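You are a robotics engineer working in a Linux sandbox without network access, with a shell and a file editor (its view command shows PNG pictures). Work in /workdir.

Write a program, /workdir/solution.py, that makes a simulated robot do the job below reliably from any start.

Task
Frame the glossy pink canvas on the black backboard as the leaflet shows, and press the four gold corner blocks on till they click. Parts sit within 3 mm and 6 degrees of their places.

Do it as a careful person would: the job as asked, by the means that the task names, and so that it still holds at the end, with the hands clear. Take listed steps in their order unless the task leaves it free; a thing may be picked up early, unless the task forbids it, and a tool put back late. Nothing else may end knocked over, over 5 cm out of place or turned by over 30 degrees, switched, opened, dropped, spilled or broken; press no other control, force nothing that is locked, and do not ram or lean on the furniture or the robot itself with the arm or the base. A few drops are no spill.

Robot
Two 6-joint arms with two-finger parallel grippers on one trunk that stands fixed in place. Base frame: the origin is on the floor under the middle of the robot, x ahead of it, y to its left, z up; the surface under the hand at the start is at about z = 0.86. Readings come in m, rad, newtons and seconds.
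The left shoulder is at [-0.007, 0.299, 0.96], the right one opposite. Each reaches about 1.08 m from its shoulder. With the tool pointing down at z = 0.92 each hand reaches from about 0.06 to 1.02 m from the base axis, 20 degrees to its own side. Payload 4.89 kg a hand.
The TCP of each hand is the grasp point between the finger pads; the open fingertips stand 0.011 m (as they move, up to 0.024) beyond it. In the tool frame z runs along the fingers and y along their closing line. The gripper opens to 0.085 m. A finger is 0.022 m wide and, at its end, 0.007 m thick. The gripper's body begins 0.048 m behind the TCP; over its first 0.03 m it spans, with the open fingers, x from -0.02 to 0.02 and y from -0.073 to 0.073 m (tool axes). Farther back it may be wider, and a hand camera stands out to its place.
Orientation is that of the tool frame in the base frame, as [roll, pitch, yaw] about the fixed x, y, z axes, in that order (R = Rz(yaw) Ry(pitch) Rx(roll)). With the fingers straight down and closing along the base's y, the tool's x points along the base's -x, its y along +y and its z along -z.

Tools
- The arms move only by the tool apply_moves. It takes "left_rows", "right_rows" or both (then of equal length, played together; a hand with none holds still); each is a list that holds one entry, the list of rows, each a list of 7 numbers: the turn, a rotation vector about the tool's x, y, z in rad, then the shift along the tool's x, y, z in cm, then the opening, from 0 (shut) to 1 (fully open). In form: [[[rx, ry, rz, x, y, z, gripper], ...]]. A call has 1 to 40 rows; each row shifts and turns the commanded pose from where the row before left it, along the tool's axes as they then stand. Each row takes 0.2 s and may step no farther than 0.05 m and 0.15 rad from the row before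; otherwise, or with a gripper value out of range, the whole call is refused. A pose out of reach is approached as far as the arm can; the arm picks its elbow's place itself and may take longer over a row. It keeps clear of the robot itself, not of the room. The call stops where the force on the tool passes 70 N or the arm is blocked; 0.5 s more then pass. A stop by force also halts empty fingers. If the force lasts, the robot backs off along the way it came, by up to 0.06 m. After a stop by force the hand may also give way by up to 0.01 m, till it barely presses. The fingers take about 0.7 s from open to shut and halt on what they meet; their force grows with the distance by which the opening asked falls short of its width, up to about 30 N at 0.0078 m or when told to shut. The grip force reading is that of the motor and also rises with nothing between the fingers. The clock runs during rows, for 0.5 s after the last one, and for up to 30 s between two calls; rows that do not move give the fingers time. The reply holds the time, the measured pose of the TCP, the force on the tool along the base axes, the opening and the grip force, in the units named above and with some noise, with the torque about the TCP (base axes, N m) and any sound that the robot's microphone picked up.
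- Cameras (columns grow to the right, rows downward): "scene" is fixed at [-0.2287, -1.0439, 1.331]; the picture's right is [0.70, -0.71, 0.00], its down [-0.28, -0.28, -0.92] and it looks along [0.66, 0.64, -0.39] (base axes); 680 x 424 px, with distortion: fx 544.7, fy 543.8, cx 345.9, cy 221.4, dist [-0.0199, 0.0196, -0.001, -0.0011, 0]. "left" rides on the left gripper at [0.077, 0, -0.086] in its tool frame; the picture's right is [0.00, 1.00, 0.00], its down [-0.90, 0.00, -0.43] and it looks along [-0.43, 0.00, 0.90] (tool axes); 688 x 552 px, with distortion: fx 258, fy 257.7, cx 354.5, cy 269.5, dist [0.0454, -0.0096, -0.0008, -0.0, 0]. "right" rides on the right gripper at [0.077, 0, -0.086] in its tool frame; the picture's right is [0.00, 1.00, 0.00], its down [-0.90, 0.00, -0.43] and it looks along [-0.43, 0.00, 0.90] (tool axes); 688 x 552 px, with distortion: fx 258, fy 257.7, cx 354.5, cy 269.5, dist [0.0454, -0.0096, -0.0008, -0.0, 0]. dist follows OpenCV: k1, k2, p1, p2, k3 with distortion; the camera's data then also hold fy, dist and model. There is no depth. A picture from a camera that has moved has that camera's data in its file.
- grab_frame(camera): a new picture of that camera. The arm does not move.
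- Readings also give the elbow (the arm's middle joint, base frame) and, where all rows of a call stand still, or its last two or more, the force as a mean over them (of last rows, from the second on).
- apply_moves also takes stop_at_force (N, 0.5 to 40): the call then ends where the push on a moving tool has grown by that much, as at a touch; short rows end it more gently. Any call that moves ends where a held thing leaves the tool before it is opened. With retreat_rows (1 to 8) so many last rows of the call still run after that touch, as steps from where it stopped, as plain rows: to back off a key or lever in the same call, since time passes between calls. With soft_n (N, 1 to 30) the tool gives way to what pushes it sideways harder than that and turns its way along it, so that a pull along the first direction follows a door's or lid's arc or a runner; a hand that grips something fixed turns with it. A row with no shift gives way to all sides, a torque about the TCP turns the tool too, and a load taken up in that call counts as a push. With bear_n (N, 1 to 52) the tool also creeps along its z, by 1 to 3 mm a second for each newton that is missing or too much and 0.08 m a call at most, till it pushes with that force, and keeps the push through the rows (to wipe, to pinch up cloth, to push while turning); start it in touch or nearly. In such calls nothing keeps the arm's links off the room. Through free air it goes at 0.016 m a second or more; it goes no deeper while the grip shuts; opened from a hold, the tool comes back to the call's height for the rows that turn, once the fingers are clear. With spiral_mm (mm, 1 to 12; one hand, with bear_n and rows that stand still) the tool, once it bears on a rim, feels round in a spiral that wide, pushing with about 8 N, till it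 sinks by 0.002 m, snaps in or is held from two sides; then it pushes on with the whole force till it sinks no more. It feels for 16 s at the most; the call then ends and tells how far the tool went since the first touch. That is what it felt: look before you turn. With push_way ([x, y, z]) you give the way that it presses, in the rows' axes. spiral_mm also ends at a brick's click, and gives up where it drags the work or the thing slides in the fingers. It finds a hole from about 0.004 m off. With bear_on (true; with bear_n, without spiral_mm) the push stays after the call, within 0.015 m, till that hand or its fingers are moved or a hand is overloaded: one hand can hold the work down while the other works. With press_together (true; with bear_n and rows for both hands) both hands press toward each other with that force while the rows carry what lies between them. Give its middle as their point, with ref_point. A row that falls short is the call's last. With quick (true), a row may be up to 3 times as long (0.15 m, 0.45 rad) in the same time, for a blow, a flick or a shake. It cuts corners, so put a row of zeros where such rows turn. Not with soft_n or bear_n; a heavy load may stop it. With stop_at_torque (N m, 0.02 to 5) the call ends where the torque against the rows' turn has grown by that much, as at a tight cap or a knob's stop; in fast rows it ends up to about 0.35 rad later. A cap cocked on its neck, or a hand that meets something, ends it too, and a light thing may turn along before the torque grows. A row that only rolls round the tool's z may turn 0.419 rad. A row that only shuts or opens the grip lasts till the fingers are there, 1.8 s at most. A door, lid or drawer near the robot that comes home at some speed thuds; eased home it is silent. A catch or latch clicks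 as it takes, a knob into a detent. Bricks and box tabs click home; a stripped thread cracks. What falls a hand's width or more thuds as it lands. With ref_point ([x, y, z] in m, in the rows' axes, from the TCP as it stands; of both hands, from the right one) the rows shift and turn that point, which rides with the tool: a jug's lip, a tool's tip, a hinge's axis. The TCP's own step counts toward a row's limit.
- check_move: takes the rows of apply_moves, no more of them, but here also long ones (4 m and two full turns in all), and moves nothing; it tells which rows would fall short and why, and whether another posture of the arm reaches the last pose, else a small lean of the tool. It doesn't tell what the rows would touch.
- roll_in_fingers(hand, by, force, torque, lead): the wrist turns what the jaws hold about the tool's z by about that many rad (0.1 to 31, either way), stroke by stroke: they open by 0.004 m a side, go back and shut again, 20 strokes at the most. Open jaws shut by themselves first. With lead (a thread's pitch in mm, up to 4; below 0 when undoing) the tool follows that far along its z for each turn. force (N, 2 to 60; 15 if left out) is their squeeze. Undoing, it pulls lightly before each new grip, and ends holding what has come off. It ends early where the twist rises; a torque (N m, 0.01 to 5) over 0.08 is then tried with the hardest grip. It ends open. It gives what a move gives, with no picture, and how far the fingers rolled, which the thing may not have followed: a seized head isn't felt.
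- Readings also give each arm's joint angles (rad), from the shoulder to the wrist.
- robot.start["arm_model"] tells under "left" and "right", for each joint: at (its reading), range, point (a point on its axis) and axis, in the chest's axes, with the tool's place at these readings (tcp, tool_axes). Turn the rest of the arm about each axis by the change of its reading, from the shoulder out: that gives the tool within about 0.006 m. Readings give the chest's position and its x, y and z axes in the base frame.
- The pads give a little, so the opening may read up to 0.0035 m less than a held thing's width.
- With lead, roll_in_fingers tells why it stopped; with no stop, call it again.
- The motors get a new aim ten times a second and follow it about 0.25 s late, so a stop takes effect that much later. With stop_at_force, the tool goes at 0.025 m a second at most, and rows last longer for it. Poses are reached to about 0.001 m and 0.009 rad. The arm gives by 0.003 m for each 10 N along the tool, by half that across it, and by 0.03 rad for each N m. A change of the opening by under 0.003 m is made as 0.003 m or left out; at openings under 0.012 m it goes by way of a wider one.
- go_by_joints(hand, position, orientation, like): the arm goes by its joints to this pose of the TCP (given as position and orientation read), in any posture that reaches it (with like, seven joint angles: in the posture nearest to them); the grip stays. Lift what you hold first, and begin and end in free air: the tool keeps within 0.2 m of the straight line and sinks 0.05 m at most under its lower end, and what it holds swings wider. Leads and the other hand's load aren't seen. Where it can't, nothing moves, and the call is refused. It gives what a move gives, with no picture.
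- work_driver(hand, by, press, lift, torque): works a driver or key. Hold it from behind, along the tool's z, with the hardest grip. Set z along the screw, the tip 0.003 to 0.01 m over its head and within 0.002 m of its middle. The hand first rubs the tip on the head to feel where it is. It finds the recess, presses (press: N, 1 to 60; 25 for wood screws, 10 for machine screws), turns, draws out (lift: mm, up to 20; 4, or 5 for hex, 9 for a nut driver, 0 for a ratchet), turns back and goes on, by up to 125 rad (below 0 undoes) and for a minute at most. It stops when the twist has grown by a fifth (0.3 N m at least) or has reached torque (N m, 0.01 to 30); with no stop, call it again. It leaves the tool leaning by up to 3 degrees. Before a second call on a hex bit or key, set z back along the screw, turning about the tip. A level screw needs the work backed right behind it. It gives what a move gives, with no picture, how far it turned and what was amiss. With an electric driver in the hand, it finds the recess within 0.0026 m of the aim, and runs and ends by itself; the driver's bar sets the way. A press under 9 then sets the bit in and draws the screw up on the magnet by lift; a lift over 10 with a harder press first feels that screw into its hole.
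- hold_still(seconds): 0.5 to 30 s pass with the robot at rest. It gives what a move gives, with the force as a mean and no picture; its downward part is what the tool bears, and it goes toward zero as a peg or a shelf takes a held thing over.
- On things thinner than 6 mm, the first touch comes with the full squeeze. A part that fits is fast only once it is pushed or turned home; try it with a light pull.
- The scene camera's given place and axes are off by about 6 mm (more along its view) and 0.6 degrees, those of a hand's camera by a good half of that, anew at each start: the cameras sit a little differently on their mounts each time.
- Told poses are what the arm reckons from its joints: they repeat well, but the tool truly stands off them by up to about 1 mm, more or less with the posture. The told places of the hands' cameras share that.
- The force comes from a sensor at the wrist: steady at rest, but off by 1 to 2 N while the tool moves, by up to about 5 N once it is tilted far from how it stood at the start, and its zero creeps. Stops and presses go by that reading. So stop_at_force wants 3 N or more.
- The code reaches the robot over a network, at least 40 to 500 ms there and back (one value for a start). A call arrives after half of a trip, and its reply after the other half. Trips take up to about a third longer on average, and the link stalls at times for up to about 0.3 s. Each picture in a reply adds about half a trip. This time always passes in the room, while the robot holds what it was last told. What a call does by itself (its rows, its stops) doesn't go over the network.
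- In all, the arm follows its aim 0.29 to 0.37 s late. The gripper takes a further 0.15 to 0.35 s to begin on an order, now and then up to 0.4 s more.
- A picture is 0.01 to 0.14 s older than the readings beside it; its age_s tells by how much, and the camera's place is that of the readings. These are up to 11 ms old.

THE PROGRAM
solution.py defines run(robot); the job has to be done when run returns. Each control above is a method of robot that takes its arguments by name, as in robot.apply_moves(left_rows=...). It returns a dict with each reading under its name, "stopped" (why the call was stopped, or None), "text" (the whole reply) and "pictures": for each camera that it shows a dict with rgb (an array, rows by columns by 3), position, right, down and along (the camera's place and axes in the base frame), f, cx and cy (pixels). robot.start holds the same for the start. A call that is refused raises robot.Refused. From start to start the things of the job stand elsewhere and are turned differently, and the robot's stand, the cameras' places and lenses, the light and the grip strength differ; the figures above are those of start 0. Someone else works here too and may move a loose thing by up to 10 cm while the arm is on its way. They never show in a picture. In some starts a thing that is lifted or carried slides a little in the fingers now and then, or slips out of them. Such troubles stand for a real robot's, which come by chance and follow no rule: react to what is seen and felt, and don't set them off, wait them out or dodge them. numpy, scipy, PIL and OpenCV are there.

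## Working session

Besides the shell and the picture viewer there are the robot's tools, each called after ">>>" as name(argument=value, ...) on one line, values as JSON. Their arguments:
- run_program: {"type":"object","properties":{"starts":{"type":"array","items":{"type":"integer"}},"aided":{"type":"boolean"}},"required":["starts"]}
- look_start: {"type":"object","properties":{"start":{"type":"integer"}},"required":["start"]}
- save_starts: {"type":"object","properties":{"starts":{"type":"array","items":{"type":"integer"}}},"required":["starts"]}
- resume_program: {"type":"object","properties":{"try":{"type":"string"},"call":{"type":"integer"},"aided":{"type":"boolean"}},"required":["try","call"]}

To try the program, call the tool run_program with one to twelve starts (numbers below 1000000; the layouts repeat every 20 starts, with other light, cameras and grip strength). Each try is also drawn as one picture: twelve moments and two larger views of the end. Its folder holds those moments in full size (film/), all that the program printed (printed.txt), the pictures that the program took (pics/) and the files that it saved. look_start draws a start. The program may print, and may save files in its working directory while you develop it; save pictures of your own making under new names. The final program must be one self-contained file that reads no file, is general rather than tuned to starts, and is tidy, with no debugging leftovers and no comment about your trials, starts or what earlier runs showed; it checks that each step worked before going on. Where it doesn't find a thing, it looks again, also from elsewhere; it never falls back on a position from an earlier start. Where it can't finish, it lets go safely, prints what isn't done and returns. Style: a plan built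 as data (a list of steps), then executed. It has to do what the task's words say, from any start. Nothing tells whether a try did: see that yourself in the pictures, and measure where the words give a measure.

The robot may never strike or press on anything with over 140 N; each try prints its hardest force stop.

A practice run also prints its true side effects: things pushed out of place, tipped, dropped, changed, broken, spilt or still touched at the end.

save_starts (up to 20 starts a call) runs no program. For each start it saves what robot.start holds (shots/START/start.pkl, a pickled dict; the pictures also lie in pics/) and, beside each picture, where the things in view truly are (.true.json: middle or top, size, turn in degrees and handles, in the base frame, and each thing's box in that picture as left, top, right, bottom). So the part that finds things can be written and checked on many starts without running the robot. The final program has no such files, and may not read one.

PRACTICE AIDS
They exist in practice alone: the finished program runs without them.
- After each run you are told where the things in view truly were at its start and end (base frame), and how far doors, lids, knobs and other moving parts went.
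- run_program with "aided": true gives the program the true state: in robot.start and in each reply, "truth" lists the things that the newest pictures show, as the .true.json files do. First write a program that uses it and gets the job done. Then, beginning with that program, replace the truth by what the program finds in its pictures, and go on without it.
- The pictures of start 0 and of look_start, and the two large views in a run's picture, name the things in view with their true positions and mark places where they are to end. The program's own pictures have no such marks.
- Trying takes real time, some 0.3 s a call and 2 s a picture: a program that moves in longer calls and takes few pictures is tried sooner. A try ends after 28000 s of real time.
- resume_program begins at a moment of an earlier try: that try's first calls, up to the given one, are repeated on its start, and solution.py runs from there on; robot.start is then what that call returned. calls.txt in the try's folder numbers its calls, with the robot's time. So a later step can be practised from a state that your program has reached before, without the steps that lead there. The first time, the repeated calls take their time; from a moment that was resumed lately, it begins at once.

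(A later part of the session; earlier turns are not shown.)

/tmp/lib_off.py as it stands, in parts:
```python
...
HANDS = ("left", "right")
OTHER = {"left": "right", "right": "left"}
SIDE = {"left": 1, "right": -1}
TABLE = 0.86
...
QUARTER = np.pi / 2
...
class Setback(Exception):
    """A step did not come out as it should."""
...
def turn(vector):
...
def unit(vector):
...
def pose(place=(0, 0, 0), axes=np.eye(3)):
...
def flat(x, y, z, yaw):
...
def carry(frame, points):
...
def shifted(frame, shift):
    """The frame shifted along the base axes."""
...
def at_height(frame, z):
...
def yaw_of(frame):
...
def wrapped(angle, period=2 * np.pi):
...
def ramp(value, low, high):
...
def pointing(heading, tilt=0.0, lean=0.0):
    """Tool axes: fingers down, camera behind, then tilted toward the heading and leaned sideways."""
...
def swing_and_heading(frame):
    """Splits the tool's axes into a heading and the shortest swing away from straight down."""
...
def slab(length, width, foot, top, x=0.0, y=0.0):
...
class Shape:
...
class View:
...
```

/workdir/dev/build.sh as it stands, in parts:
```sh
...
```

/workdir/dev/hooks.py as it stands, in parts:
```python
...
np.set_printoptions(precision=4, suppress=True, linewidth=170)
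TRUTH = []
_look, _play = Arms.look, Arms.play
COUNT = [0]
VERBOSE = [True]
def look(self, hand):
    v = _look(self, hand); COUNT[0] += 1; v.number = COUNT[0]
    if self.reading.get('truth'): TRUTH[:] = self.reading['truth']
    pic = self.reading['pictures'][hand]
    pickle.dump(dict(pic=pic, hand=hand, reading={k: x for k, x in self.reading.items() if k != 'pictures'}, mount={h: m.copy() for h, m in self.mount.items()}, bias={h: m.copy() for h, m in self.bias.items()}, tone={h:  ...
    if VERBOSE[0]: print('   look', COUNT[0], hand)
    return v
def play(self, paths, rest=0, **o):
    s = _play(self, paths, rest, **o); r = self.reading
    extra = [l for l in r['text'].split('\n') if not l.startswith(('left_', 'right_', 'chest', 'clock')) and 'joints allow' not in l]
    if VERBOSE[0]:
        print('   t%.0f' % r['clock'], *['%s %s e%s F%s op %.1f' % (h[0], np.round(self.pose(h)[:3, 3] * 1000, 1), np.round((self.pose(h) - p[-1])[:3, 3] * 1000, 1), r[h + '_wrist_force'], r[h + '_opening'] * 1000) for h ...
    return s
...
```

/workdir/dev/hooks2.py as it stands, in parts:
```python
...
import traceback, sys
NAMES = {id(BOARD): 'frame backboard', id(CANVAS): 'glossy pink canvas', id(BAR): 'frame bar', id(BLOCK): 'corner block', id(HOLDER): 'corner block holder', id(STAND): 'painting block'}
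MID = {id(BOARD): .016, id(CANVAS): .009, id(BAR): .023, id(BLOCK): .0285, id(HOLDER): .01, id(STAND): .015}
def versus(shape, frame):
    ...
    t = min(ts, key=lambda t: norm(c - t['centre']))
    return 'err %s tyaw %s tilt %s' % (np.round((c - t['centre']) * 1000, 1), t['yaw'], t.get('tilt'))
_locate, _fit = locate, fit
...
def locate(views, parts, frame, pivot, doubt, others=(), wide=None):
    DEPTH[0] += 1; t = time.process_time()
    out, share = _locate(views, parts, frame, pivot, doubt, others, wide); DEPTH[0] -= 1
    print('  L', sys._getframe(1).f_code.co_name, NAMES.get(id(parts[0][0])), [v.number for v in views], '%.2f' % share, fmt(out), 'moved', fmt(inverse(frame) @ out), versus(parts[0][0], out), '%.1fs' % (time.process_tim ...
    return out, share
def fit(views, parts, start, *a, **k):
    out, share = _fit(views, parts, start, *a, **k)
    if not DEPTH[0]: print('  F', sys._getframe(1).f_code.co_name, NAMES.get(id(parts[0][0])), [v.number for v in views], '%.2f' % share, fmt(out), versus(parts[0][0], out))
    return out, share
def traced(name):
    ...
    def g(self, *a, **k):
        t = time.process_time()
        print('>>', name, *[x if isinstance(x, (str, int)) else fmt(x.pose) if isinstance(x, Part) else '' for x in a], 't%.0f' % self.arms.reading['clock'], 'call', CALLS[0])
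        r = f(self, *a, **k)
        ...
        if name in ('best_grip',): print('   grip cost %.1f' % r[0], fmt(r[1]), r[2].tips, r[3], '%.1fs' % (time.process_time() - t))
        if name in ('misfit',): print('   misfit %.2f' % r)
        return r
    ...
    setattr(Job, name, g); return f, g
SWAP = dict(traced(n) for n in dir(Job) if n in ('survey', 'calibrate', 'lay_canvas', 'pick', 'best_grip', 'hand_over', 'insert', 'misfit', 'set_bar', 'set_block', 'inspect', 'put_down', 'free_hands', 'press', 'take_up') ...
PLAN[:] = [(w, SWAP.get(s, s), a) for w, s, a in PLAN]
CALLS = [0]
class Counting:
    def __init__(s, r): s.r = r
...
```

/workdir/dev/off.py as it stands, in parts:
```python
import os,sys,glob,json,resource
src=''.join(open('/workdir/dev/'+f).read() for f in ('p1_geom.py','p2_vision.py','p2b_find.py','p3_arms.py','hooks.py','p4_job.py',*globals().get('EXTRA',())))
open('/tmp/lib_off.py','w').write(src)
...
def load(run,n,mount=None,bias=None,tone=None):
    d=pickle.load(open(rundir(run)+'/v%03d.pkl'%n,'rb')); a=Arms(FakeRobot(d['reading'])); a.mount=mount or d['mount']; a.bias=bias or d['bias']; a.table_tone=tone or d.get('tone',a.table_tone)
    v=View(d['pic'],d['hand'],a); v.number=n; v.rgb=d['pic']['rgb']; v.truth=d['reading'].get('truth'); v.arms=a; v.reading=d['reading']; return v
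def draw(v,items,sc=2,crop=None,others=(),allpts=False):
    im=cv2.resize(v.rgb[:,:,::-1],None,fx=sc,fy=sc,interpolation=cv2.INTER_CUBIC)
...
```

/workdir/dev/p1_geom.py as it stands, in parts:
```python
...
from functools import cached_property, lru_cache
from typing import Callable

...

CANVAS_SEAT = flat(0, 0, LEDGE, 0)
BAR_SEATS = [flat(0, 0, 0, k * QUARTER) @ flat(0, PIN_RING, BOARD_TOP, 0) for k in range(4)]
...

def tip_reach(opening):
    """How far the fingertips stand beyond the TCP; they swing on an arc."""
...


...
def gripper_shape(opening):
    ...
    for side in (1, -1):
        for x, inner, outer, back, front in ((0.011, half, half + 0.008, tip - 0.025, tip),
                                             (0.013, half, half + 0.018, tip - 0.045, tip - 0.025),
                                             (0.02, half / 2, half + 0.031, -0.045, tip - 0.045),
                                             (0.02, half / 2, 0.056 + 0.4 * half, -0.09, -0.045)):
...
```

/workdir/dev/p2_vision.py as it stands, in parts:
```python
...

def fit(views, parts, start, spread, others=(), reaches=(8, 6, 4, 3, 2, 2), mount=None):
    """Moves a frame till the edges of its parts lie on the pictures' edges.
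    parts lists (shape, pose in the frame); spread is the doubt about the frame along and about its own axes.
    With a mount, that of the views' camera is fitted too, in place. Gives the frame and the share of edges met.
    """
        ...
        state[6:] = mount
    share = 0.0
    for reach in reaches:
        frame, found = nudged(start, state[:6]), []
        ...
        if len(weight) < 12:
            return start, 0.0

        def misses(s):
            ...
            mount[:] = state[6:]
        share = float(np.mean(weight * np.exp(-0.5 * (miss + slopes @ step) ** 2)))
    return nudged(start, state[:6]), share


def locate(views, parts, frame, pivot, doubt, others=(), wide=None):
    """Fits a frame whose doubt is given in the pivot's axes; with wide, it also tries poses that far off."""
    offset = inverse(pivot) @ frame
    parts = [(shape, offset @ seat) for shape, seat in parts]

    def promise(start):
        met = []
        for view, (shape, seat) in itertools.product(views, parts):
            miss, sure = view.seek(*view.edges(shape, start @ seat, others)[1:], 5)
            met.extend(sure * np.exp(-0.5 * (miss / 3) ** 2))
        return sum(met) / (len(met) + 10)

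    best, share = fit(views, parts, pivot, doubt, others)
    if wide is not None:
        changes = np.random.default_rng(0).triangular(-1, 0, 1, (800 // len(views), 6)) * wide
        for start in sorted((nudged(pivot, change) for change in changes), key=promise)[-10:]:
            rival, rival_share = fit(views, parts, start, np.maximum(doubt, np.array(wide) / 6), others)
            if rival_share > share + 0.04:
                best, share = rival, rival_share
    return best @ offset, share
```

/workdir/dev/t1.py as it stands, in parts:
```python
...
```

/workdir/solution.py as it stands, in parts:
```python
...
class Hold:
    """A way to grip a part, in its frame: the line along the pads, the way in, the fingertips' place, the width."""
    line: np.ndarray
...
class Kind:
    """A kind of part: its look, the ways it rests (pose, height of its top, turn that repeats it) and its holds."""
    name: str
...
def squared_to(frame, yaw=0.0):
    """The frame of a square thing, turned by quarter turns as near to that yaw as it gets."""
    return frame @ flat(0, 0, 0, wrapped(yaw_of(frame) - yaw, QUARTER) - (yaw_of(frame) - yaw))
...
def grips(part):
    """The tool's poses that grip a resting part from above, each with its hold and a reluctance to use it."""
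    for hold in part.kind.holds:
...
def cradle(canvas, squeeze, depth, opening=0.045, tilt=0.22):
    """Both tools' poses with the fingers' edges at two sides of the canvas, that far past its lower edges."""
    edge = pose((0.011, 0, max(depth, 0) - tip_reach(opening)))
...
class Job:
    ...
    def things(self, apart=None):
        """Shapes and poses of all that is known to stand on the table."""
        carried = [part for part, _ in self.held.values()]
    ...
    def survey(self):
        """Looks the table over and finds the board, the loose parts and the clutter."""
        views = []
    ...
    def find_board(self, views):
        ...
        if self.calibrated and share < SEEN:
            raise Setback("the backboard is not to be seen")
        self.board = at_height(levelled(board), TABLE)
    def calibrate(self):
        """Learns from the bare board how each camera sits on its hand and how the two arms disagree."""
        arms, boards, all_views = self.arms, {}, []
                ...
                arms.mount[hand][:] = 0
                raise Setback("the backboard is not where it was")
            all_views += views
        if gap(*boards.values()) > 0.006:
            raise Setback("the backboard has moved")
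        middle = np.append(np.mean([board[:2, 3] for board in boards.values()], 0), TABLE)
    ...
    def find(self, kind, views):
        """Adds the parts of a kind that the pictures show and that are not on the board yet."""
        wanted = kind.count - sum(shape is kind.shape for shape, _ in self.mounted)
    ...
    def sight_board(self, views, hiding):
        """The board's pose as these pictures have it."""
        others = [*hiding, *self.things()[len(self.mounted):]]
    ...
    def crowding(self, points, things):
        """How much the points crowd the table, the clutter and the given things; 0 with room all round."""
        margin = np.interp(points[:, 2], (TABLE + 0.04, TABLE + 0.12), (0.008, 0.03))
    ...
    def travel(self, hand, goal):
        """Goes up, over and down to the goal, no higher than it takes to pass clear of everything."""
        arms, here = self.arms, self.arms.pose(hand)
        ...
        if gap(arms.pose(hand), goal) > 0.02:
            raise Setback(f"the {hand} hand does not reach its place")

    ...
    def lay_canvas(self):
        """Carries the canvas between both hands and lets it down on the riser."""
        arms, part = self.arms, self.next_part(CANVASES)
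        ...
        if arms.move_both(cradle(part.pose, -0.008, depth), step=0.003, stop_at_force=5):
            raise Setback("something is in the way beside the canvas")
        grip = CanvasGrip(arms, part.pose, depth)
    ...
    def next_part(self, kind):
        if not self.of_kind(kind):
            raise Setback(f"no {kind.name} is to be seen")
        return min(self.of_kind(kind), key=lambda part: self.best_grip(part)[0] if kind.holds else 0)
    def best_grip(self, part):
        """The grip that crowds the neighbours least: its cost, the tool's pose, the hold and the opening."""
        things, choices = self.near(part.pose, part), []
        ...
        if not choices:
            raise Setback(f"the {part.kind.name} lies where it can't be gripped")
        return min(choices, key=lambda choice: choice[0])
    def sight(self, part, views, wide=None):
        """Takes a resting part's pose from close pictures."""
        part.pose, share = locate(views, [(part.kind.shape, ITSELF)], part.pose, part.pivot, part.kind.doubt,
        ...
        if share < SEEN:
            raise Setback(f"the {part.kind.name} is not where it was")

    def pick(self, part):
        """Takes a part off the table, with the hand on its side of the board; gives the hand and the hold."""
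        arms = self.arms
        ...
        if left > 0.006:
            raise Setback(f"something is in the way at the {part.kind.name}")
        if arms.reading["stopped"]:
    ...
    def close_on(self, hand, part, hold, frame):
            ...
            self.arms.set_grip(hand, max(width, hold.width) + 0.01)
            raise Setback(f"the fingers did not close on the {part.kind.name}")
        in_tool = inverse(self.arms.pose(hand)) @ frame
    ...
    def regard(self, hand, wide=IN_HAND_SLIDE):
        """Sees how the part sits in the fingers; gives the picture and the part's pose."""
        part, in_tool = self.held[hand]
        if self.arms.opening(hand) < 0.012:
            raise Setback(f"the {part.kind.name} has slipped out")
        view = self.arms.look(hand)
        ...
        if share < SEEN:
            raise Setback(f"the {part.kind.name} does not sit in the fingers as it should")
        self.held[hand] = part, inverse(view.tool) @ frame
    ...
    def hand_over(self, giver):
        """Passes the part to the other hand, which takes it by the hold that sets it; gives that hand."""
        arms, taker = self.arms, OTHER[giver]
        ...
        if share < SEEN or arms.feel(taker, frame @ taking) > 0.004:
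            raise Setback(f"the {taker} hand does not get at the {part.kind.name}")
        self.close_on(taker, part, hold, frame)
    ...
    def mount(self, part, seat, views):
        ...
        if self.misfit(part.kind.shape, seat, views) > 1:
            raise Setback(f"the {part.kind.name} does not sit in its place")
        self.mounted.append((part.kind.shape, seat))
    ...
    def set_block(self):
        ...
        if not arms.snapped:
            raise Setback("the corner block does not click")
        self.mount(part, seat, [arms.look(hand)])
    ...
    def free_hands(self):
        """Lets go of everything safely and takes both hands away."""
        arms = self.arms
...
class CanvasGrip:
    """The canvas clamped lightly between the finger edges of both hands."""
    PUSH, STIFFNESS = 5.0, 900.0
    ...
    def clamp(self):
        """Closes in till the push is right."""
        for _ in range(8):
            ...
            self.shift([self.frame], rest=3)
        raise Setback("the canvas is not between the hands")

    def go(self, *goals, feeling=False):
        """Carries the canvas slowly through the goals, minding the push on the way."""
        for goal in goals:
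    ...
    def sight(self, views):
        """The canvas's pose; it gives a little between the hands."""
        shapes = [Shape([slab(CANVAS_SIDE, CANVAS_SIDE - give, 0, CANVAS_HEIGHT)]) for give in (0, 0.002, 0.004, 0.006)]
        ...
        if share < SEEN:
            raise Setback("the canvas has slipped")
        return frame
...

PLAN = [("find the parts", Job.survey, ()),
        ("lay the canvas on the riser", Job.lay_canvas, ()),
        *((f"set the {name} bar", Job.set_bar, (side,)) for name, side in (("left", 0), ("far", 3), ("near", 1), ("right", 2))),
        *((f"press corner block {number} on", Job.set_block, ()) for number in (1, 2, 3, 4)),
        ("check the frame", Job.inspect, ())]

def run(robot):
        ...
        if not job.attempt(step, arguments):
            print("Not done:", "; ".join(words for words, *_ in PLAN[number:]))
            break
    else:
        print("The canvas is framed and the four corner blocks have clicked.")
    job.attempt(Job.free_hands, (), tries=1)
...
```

View /workdir/v/a.jpg

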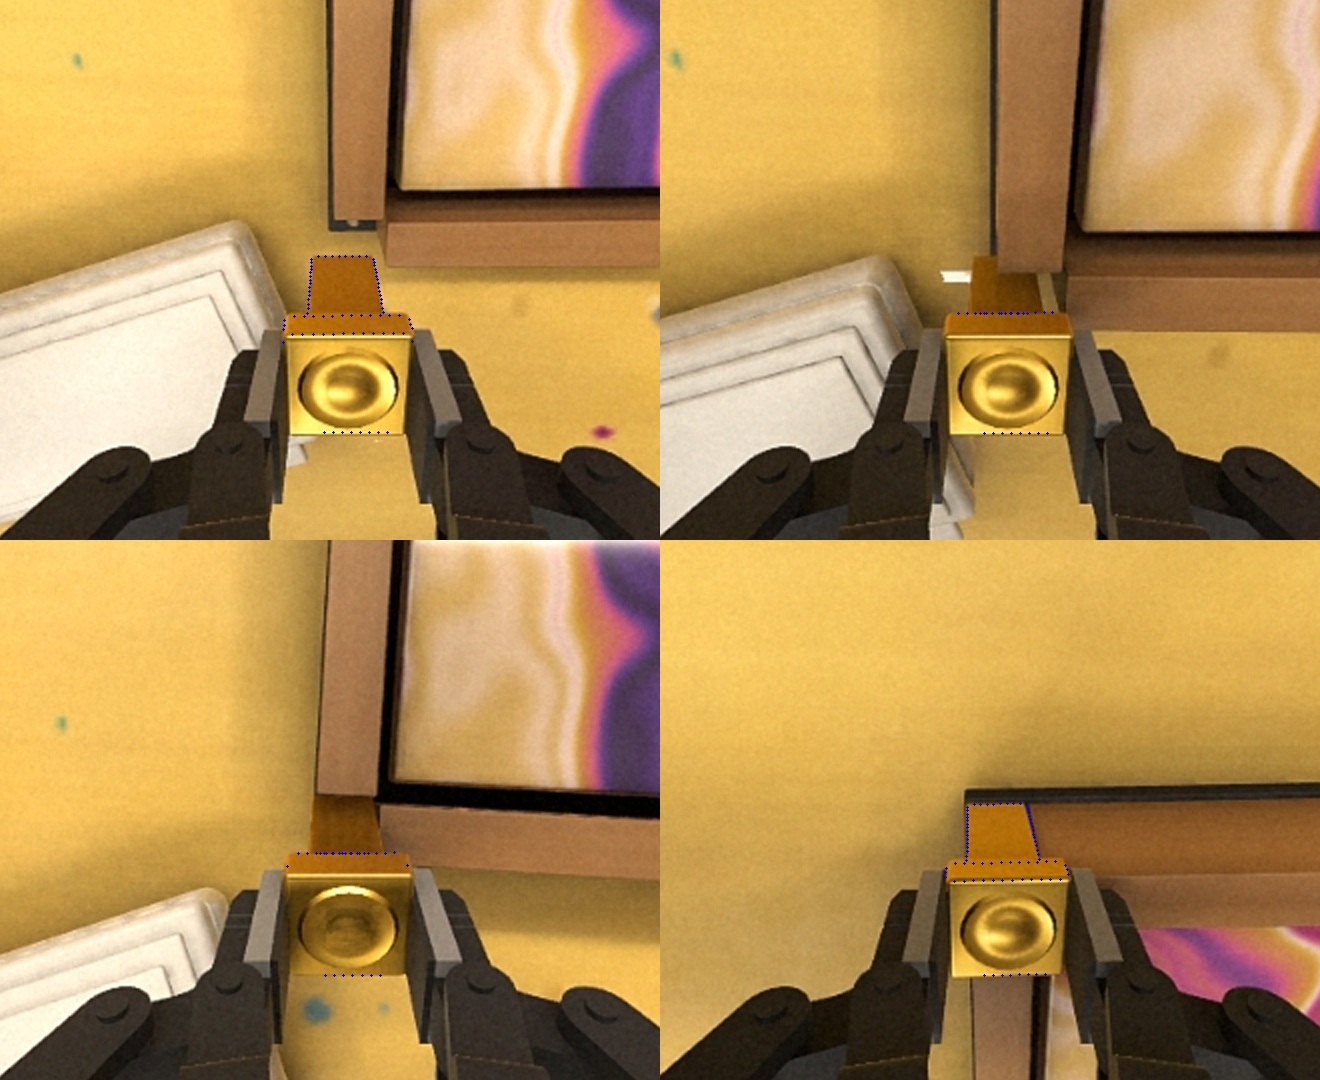

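```bash
cd /workdir/runs/011_start0; df -h /workdir | tail -1; du -sh . pics; ls pics | head -8; ls pics | wc -l; cat pics/$(ls pics | grep json | sed -n 8p) | head -c 900; echo; grep "t316" printed.txt | cut -c1-400; sed -n 160,166p calls.txt
```

```text
/dev/vda        252G  2.3G   79G   3% /
318M	.
000_left.json
000_left.png
000_right.json
000_right.png
000_scene.json
000_scene.png
002_left.json
002_left.png
376
{"position": [0.3999, 0.5081, 1.3413], "right": [0.0011, 1.0, 0.0069], "down": [0.9345, -0.0035, 0.356], "along": [0.356, 0.006, -0.9345], "f": 258.0, "cx": 354.5, "cy": 269.5, "fy": 257.7, "dist": [0.0454, -0.0096, -0.0008, -0.0, 0], "model": "radial", "age_s": 0.07}
   t316 r [ 400.5 -390.3  923.2] e[ 0.  -0.4  5.1] F[-0.3, -0.5, 1.1] op 36.4 stop_at_force stopped in row 11 (right hand): the force on the tool changed by as much as was asked; the commanded pose now lies on the row's line, as far along as the tool got
160 312.3 s grab_frame
161 313.3 s apply_moves
162 316.2 s apply_moves
163 317.1 s apply_moves
164 318.4 s apply_moves
165 319.8 s apply_moves
166 319.9 s grab_frame
```

```bash
cd /workdir/dev; cat > t2.py <<'E'
exec(open('/workdir/dev/off.py').read())
ims=[]
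for n in (107,106):
    v=load('011',n); o=OTHER[v.hand]; G=v.arms.pose(o); S=Shape(gripper_shape(v.arms.opening(o)).boxes[3:],.002); print(v.arms.opening(o))
    ims.append(draw(v,[(S,G)],3,(G[:3,3],220,220),allpts=True))
    ims.append(draw(v,[],3,(G[:3,3],220,220),allpts=True))
sheet(ims,2)
E
python3 t2.py
```

```text
0.02
0.05
```

View /workdir/v/a.jpg

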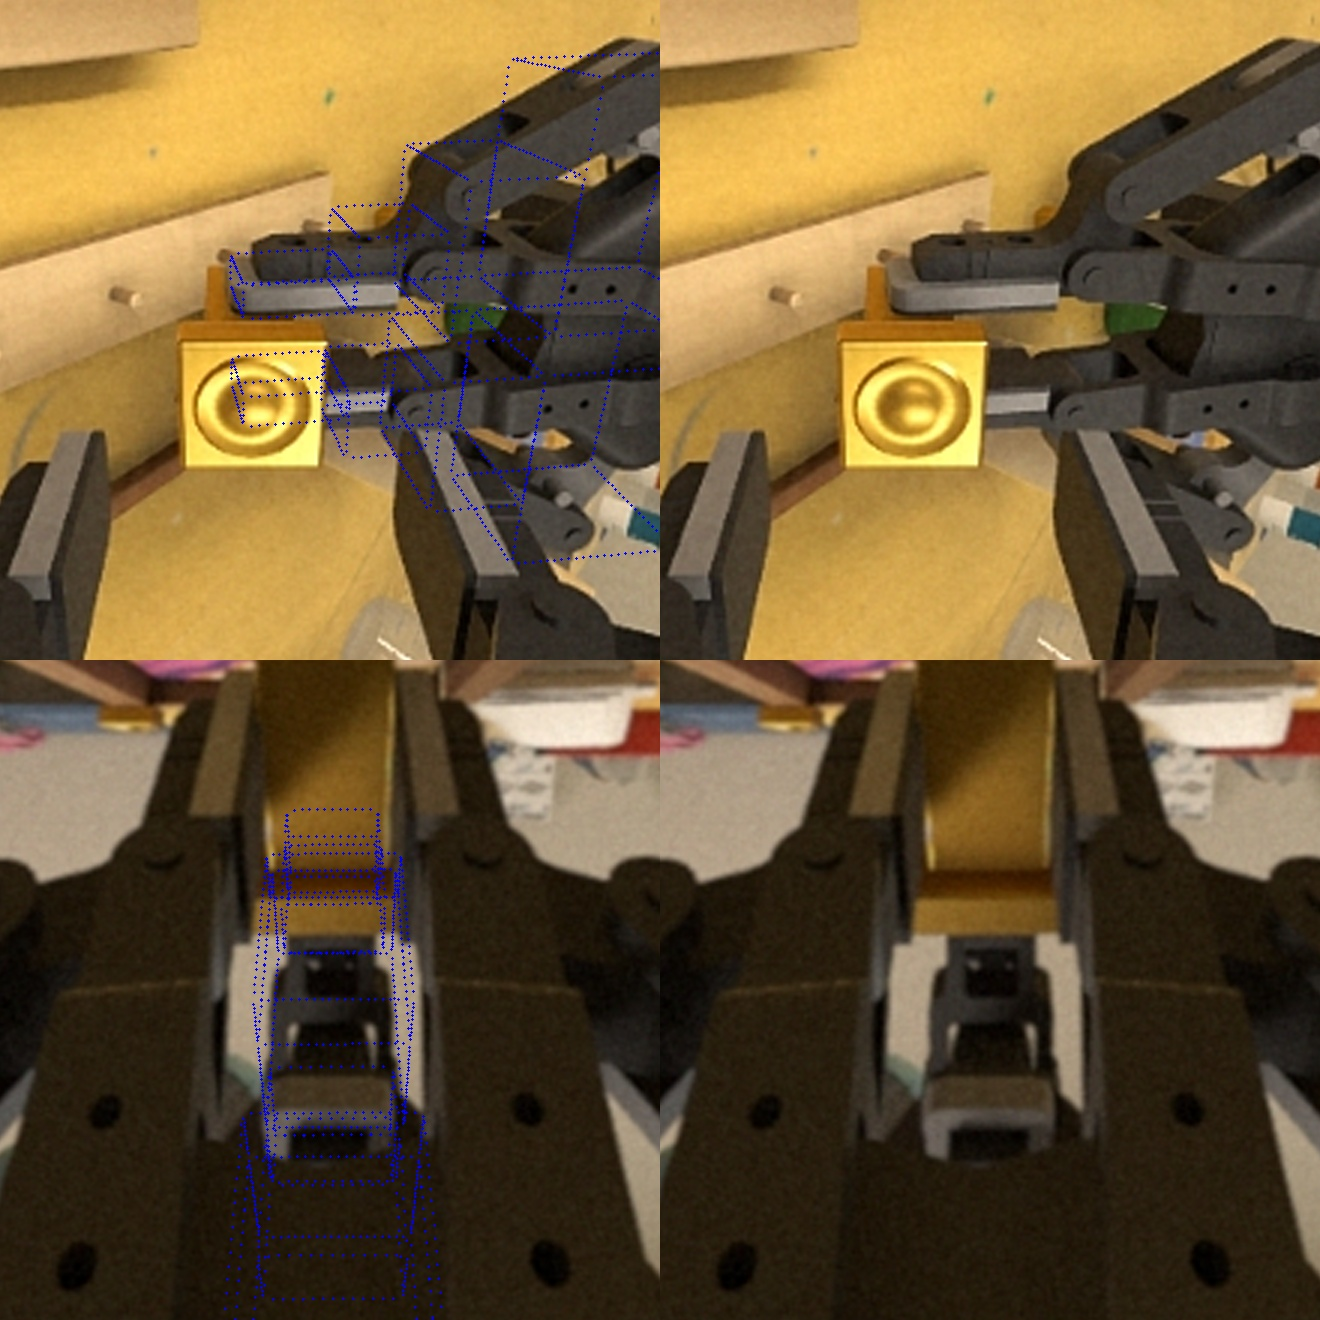

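```bash
cd /workdir/dev; cp p4_job.py old_p4_v1.py; python3 - <<'E'
s=open('p1_geom.py').read()
s=s.replace('''((0.011, half, half + 0.008, tip - 0.025, tip),
                                             (0.013, half, half + 0.018, tip - 0.045, tip - 0.025),
                                             (0.02, half / 2, half + 0.031, -0.045, tip - 0.045),''','''((0.011, half, half + 0.0075, tip - 0.037, tip),
                                             (0.008, half, half + 0.014, tip - 0.037, tip - 0.005),
                                             (0.013, half, half + 0.021, tip - 0.045, tip - 0.033),
                                             (0.02, half / 2, half + 0.033, -0.045, tip - 0.042),''')
s=s.replace("from typing import Callable","from typing import Callable, NamedTuple")
a=s.index("CANVAS_SEAT = "); b=s.index("def tip_reach")
s=s[:a].rstrip()+"\n\n\n"+s[b:]
open('p1_geom.py','w').write(s)

s=open('p2_vision.py').read()
s=s.replace('''def fit(views, parts, start''','''class Match(NamedTuple):
    """A fitted pose, the share of its edge points that the pictures bear out, and their number."""
    pose: np.ndarray
    share: float
    points: int

    @property
    def support(self):
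        return self.points * (self.share - 0.33)


def fit(views, parts, start''')
s=s.replace("is fitted too, in place. Gives the frame and the share of edges met.","is fitted too, in place.")
s=s.replace("            return start, 0.0\n","            return Match(start, 0.0, 12)\n")
s=s.replace("    share = 0.0\n    for reach","    for reach")
s=s.replace('''        share = float(np.mean(weight * np.exp(-0.5 * (miss + slopes @ step) ** 2)))
    return nudged(start, state[:6]), share''','''    return Match(nudged(start, state[:6]), np.mean(weight * np.exp(-0.5 * (miss + slopes @ step) ** 2)), len(weight))''')
a=s.index("def locate(")
s=s[:a]+'''def locate(views, parts, frame, pivot, doubt, others=(), wide=None):
    """Fits a frame whose doubt is given in the pivot's axes; with wide, it also tries poses that far off."""
    offset = inverse(pivot) @ frame
    parts = [(shape, offset @ seat) for shape, seat in parts]

    def promise(start):
        total = 0.0
        for view, (shape, seat) in itertools.product(views, parts):
            miss, sure = view.seek(*view.edges(shape, start @ seat, others)[1:], 5)
            total += np.sum(sure * np.exp(-0.5 * (miss / 3) ** 2) - 0.4)
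        return total

    best = fit(views, parts, pivot, doubt, others)
    if wide is not None:
        changes = np.random.default_rng(0).triangular(-1, 0, 1, (800 // len(views) // len(parts), 6)) * wide
        starts = sorted((nudged(pivot, change) for change in changes), key=promise)[-10:]
        rival = max((fit(views, parts, start, np.maximum(doubt, np.array(wide) / 6), others) for start in starts),
                    key=lambda match: match.support)
        if rival.support > 1.1 * best.support + 2:
            best = rival
    return best._replace(pose=best.pose @ offset)
'''
open('p2_vision.py','w').write(s)
E
cat > t3.py <<'E'
import re as _re
src=''.join(open('/workdir/dev/'+f).read() for f in ('p1_geom.py','p2_vision.py','p2b_find.py','p3_arms.py','hooks.py'))
o=open('/workdir/dev/off.py').read().split('\n'); exec(o[0]); exec(src); exec('\n'.join(o[4:]))
D,W=(0.003, 0.0015, 0.002, 0.008, 0.03, 0.008), (0.03, 0, 0.01, 0, 0.5, 0)
rng=np.random.default_rng(1)
for l in open('/workdir/runs/011_start0/printed.txt'):
    m=_re.match(r'  L regard (frame bar|corner block) \[(\d+)\] \S+ \[(.*?)\] rpy\[(.*?)\]',l)
    if not m or int(m[2]) not in (57,59,66,68,84,86,92,93,94,96,98,104,105,108,109): continue
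    n=int(m[2]); v=load('011',n); S=BAR if 'bar' in m[1] else BLOCK; T=P(*map(float,m[3].split()),*map(float,m[4].split()))
    if n==109: T=P(571.5,-283.5,889.3,0,0,-89)
    if n==94: T=P(493.4,44.7,940.9,-.3,47.1,-89.8)
    pv=v.tool@pose(Z*.018)
    a=locate([v],[(S,ITSELF)],T,pv,D); t=time.time(); b=locate([v],[(S,ITSELF)],T,pv,D,wide=W); t=time.time()-t
    out=[]
    for k in range(5):
        ch=rng.uniform(-1,1,6)*(.012 if S is BLOCK else .025,0,.004,0,.25,0); T2=nudged(pv,ch)@inverse(pv)@a.pose
        c=locate([v],[(S,ITSELF)],T2,pv,D,wide=W); d=inverse(a.pose)@c.pose; out.append('%.1f/%.1f(%.0f)'%(norm(d[:3,3])*1000,np.degrees(norm(rotvec(d))),c.support))
    print(n,m[1][-3:],'%.2f n%d s%.0f'%(a.share,a.points,a.support),'wide: %.1fmm s%.0f %.1fs'%(gap(a.pose,b.pose)*1000,b.support,t),*out)
E
python3 t3.py
```

```text
57 bar 0.85 n51 s27 wide: 0.0mm s27 0.9s 4.5/4.2(27) 3.6/2.3(28) 3.6/2.4(28) 1.8/0.2(29) 1.8/1.6(27)
59 bar 0.96 n49 s31 wide: 0.0mm s31 1.0s 1.8/1.8(31) 2.8/2.3(31) 1.6/1.1(32) 2.2/1.8(31) 0.5/0.4(31)
66 bar 0.89 n49 s28 wide: 0.0mm s28 0.8s 2.4/1.7(30) 2.3/1.7(30) 2.1/1.7(31) 1.5/1.6(31) 2.7/1.8(30)
68 bar 0.85 n75 s39 wide: 0.0mm s39 0.9s 1.3/1.1(40) 2.6/1.6(40) 1.1/0.8(40) 1.0/0.9(39) 1.8/1.3(40)
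84 bar 0.88 n82 s45 wide: 0.0mm s45 0.9s 0.1/0.0(45) 0.2/0.1(45) 0.1/0.0(45) 0.2/0.0(45) 0.1/0.0(45)
86 bar 0.97 n81 s51 wide: 0.0mm s51 0.9s 0.1/0.0(51) 0.0/0.0(52) 0.1/0.0(51) 0.1/0.0(52) 0.1/0.0(52)
92 ock 0.81 n53 s25 wide: 0.0mm s25 0.8s 0.4/0.2(25) 0.0/0.1(25) 0.0/0.1(26) 0.0/0.1(25) 0.0/0.1(25)
93 ock 0.77 n51 s22 wide: 0.0mm s22 0.9s 0.1/0.1(23) 7.4/2.9(24) 0.1/0.2(23) 0.4/0.3(23) 6.4/3.2(24)
94 ock 0.73 n53 s21 wide: 0.0mm s21 0.9s 0.3/0.1(22) 5.8/3.6(24) 0.5/0.3(22) 6.8/3.2(23) 1.5/0.8(20)
96 ock 0.70 n76 s28 wide: 0.0mm s28 0.9s 0.4/0.3(30) 0.2/0.3(30) 0.5/0.3(29) 0.4/0.3(29) 0.3/0.3(30)
98 ock 0.68 n76 s27 wide: 0.0mm s27 0.8s 0.3/0.3(29) 0.3/0.3(29) 0.3/0.3(29) 0.4/0.3(29) 0.3/0.3(29)
104 ock 0.81 n51 s24 wide: 0.0mm s24 0.9s 0.2/0.2(24) 0.6/0.1(25) 0.1/0.1(25) 0.5/0.1(25) 0.5/0.1(25)
105 ock 0.71 n51 s20 wide: 0.0mm s20 0.8s 0.8/0.4(20) 4.1/3.8(20) 5.4/3.3(21) 0.9/0.3(20) 0.9/0.3(20)
108 ock 0.78 n77 s35 wide: 0.0mm s35 0.9s 0.2/0.1(35) 0.3/0.1(36) 0.2/0.1(35) 4.5/1.0(34) 0.0/0.1(35)
109 ock 0.64 n77 s24 wide: 0.0mm s24 0.9s 0.6/0.1(24) 0.2/0.1(24) 1.3/0.5(24) 0.0/0.1(25) 0.9/0.1(24)
```

```bash
cd /workdir/dev; cat > p4_job.py <<'E'


# ---------------------------------------------------------------- parts, holds and seats

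@dataclass(frozen=True, eq=False)
class Hold:
    """A way to grip a part, in its frame: the line along the pads, the way in, the fingertips' place, the width."""
    line: np.ndarray
    way: np.ndarray
    tips: np.ndarray
    width: float
    sets: bool
    reluctance: float = 0.0

    def tool(self, flip):
        line = self.line * flip
        return pose(self.tips - self.way * tip_reach(self.width), np.array([line, np.cross(self.way, line), self.way]).T)


@dataclass(frozen=True, eq=False)
class Kind:
    """A kind of part: its look, the ways it rests (pose, height of its top, turn that repeats it) and its holds."""
    name: str
    shape: Shape
    tint: Callable
    count: int
    rests: tuple
    doubt: tuple = (0.004, 0.004, 0.0007, 0.005, 0.005, 0.04)
    holds: tuple = ()


@dataclass(eq=False)
class Part:
    kind: Kind
    pose: np.ndarray

    @property
    def pivot(self):
        return pose(carry(self.pose, self.kind.shape.points.mean(0)))


@dataclass(frozen=True, eq=False)
class Seat:
    """A part's place on the board: its pose, the turns that repeat it, the height of its pegs, the free side."""
    kind: Kind
    pose: np.ndarray
    turns: int
    peg: float
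    outward: np.ndarray


BLOCK_LYING = pose(Z * 0.013, turn(Y * np.radians(84))) @ pose(-Z * 0.028)
CANVASES = Kind("canvas", CANVAS, pink, 1, ((pose(Z * STAND_HEIGHT), STAND_HEIGHT + CANVAS_HEIGHT, QUARTER),))
BARS = Kind("bar", BAR, brown, 4, ((ITSELF, BAR_HEIGHT, np.pi),),
            holds=tuple(Hold(X, -Z, np.array([x, 0, BAR_HEIGHT - 0.0105]), BAR_WIDTH, True, (x / 0.015) ** 2)
                        for x in (0, -0.015, 0.015, -0.03, 0.03)))
BLOCKS = Kind("corner block", BLOCK, gold, 4, ((BLOCK_LYING, 0.021, 2 * np.pi), (ITSELF, BLOCK_HEIGHT, QUARTER)),
              (0.004, 0.004, 0.002, 0.06, 0.06, 0.1),
              (*(Hold(Z, way, Z * z + way * 0.002, SHAFT, False, abs(z - 0.021) * 100)
                 for way in (X, Y, -X, -Y) for z in (0.021, 0.016, 0.011, 0.025)),
               *(Hold(line, -Z, Z * (SHAFT_LENGTH - 0.001), CAP, True) for line in (X, Y))))
HOLDERS = Kind("holder", HOLDER, pale, 1, ((ITSELF, 0.008, np.pi),))
STANDS = Kind("painting block", STAND, pale, 1, ((ITSELF, STAND_HEIGHT, QUARTER),))

RISER = Seat(CANVASES, pose(Z * LEDGE), 4, RISER_TOP - LEDGE, np.zeros(3))
SIDES = {name: Seat(BARS, flat(PIN_RING * x, PIN_RING * y, BOARD_TOP, x * QUARTER), 2, DOWEL_TOP - BOARD_TOP, np.array([x, y, 0]))
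         for name, x, y in (("left", 0, 1), ("far", 1, 0), ("near", -1, 0), ("right", 0, -1))}
CORNERS = {name: Seat(BLOCKS, flat(PIN_RING * x, PIN_RING * y, BOARD_TOP, 0), 4, PIN_TOP - BOARD_TOP, np.array([x, y, 0]))
           for name, x, y in (("near right", -1, -1), ("far right", 1, -1), ("far left", 1, 1), ("near left", -1, 1))}

HEADING_LIMIT = 2.1
CRUISE = TABLE + 0.072
IN_HAND_DOUBT, IN_HAND_SLIDE = (0.003, 0.0015, 0.002, 0.008, 0.03, 0.008), (0.03, 0, 0.01, 0, 0.5, 0)
BOARD_DOUBT, BOARD_SLIDE = (0.005, 0.005, 0.002, 0.008, 0.008, 0.03), (0.03, 0.03, 0, 0, 0, 0.12)
SEEN, BOARD_SEEN = 0.45, 0.65


def squared_to(frame, yaw=0.0):
    """The frame of a square thing, turned by quarter turns as near to that yaw as it gets."""
    return frame @ flat(0, 0, 0, wrapped(yaw_of(frame) - yaw, QUARTER) - (yaw_of(frame) - yaw))


def levelled(frame):
    return flat(*frame[:3, 3], yaw_of(frame))


def nearest_views(views, frame, count):
    seeing = [view for view in views if view.in_sight(frame[None, :3, 3])[0]] or views
    return sorted(seeing, key=lambda view: gap(view.camera(), frame))[:count]


def grips(part):
    """The tool's poses that grip a resting part from above, each with its hold and a reluctance to use it."""
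    for hold in part.kind.holds:
        if (part.pose[:3, :3] @ hold.way)[2] > -0.65:
            continue
        leans = (0,) if hold.sets else (0, -0.15, 0.15, -0.3, 0.3)
        for flip, tilt, lean in itertools.product((1, -1), (0, -0.2, 0.2, -0.4, 0.4), leans):
            line = part.pose[:3, :3] @ hold.line * flip
            heading = np.arctan2(line[1], line[0])
            if abs(heading) < HEADING_LIMIT and (hold.width != CAP or not tilt):
                axes = pointing(heading, np.arcsin(line[2]) + tilt, lean)
                tips = carry(part.pose, hold.tips) + Z * 0.011 * abs(tilt) * hold.sets
                reluctance = hold.reluctance + (tilt / 0.2) ** 2 + (lean / 0.12) ** 2 + (heading / 2) ** 2
                yield pose(tips - axes[:, 2] * tip_reach(hold.width), axes), hold, reluctance


def cradle(canvas, squeeze, depth, opening=0.045, tilt=0.22):
    """Both tools' poses with the fingers' edges at two sides of the canvas, that far past its lower edges."""
    edge = pose((0.011, 0, max(depth, 0) - tip_reach(opening)))
    return {hand: canvas @ pose((0, side * (CANVAS_SIDE - squeeze) / 2, max(-depth, 0)), pointing(-side * QUARTER, tilt)) @ edge
            for hand, side in SIDE.items()}


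# ---------------------------------------------------------------- the job

SURVEY = [{"left": pose((x, y, z), pointing(0, -0.08)), "right": pose((x, y - 0.6, z), pointing(0, -0.08))}
          for x, z, ys in ((0.47, 1.25, (0.09, 0.3, 0.51)), (0.61, 1.23, (0.51, 0.3, 0.09)), (0.75, 1.18, (0.09, 0.3, 0.51)))
          for y in ys]
PARKED = {hand: pose((0.36, side * 0.42, 1.18), pointing(0)) for hand, side in SIDE.items()}


class Job:
    def __init__(self, robot):
        self.arms = Arms(robot)
        self.board, self.clutter, self.calibrated = None, None, False
        self.filled, self.unsure, self.presses, self.clicked = [], None, [], set()
        self.loose, self.held = [], {}

    # ------------------------------------------------------------ knowing the table

    def assembly(self):
        """The board and the parts on it, with their poses in its frame."""
        return [(BOARD, ITSELF)] + [(seat.kind.shape, seat.pose) for seat in self.filled]

    def lying_about(self, apart=None):
        carried = [part for part, _ in self.held.values()]
        return [(part.kind.shape, part.pose) for part in self.loose if part is not apart and part not in carried]

    def things(self, apart=None):
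        """Shapes and poses of all that is known to stand on the table."""
        return [(shape, self.board @ place) for shape, place in self.assembly()] + self.lying_about(apart)

    def near(self, frame, apart=None):
        return [(shape, place) for shape, place in self.things(apart)
                if shape.distance(carry(inverse(place), frame[None, :3, 3])) < 0.12]

    def of_kind(self, kind):
        return [part for part in self.loose if part.kind is kind]

    def survey(self):
        """Looks the table over and finds the board, the loose parts and the clutter."""
        views = []
        for station in SURVEY:
            self.arms.move_both(station)
            views += [self.arms.look(hand) for hand in HANDS]
        self.arms.move_both(PARKED)
        if not self.calibrated:
            for hand in HANDS:
                learn_table_tone([view for view in views if view.hand == hand])
        self.loose = []
        self.find_board(views)
        close_views = [] if self.calibrated else self.calibrate()
        if self.unsure:
            self.review(self.unsure, self.look_at_board())
        for kind in (CANVASES, BARS, BLOCKS, HOLDERS):
            self.find(kind, views)
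        if self.of_kind(CANVASES):
            self.loose.append(Part(STANDS, at_height(levelled(self.of_kind(CANVASES)[0].pose), TABLE)))
        else:
            self.find(STANDS, views)
        self.clutter = Clutter(views + close_views, self.things())

    def find_board(self, views):
        spots = [] if self.filled else spot(views, BOARD, black, ITSELF, BOARD_TOP, QUARTER, 3)
        if self.filled or self.unsure:
            spots += spot(views, CANVAS, pink, RISER.pose, LEDGE + CANVAS_HEIGHT, QUARTER, 3)
        starts = [squared_to(at_height(frame, TABLE), 0 if self.board is None else yaw_of(self.board)) for frame, _ in spots]
        match = max((fit(nearest_views(views, frame, 5), self.assembly(), frame, CANVASES.doubt) for frame in starts),
                    key=lambda match: match.share)
        if self.calibrated and match.share < SEEN:
            raise Setback("the backboard is not to be seen")
        self.board = at_height(levelled(match.pose), TABLE)

    def calibrate(self):
        """Learns from the bare board how each camera sits on its hand and how the two arms disagree."""
        arms, boards, all_views = self.arms, {}, []
        for hand, side in SIDE.items():
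            views, above = [], pose((*self.board[:2, 3], 1.16), pointing(0))
            arms.move(hand, above)
            for heading, tilt, distance in ((side * 1.5, -0.15, 0.21), (0, 0.3, 0.24), (-side * 1.5, -0.15, 0.21)):
                arms.move(hand, eye_on(self.board[:3, 3] + Z * 0.02, distance, heading, tilt))
                views.append(arms.look(hand))
            arms.move(hand, above, PARKED[hand])
            arms.mount[hand][:] = 0
            boards[hand], share, _ = fit(views, self.assembly(), self.board, (0.005, 0.005, 0.003, 0.002, 0.002, 0.03),
                                         reaches=(14, 10, 7, 5, 3, 2, 2), mount=arms.mount[hand])
            if share < 0.75:
                arms.mount[hand][:] = 0
                raise Setback("the backboard is not where it was")
            all_views += views
        if gap(*boards.values()) > 0.006:
            raise Setback("the backboard has moved")
        middle = np.append(np.mean([board[:2, 3] for board in boards.values()], 0), TABLE)
        for hand in HANDS:
            arms.bias[hand][:] = middle - boards[hand][:3, 3]
        self.board, self.calibrated = flat(*middle, np.mean([yaw_of(board) for board in boards.values()])), True
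        return all_views

    def find(self, kind, views):
        """Adds the parts of a kind that the pictures show and that are not on the board yet."""
        wanted = kind.count - sum(seat.kind is kind for seat in self.filled)
        for rest, level, period in kind.rests:
            if len(self.of_kind(kind)) == wanted:
                break
            found = []
            for frame, score in spot(views, kind.shape, kind.tint, rest, level, period, 2 * kind.count + 2):
                part = Part(kind, frame)
                part.pose, share, _ = locate(nearest_views(views, part.pivot, 5), [(kind.shape, ITSELF)], frame,
                                             part.pivot, kind.doubt, self.near(frame))
                found.append((score * share, part))
            for merit, part in sorted(found, key=lambda item: -item[0]):
                skin = carry(part.pose, kind.shape.skin)
                overlap = max(np.mean(shape.distance(carry(inverse(place), skin)) < -0.003) for shape, place in self.things())
                twin = any(gap(part.pivot, other.pivot) < 0.017 for other in self.of_kind(kind))
                if merit > 0.4 and overlap < 0.1 and not twin and len(self.of_kind(kind)) < wanted:
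                    self.loose.append(part)

    def sight_board(self, views, hiding=()):
        """The board's pose as these pictures have it."""
        parts = [(shape, place) for shape, place in self.assembly() if shape is not CANVAS]
        others = [*hiding, *self.lying_about(), *([(CANVAS, self.board @ RISER.pose)] if self.filled else [])]
        match = fit(views, parts, self.board, BOARD_DOUBT, others, reaches=(12, 8, 6, 4, 3, 2, 2))
        if match.share < 0.8:
            match = locate(views, parts, match.pose, match.pose, BOARD_DOUBT, others, BOARD_SLIDE)
        if match.share < BOARD_SEEN:
            raise Setback("the backboard is not where it was")
        self.board = at_height(levelled(match.pose), TABLE)
        return match.pose

    def look_at_board(self):
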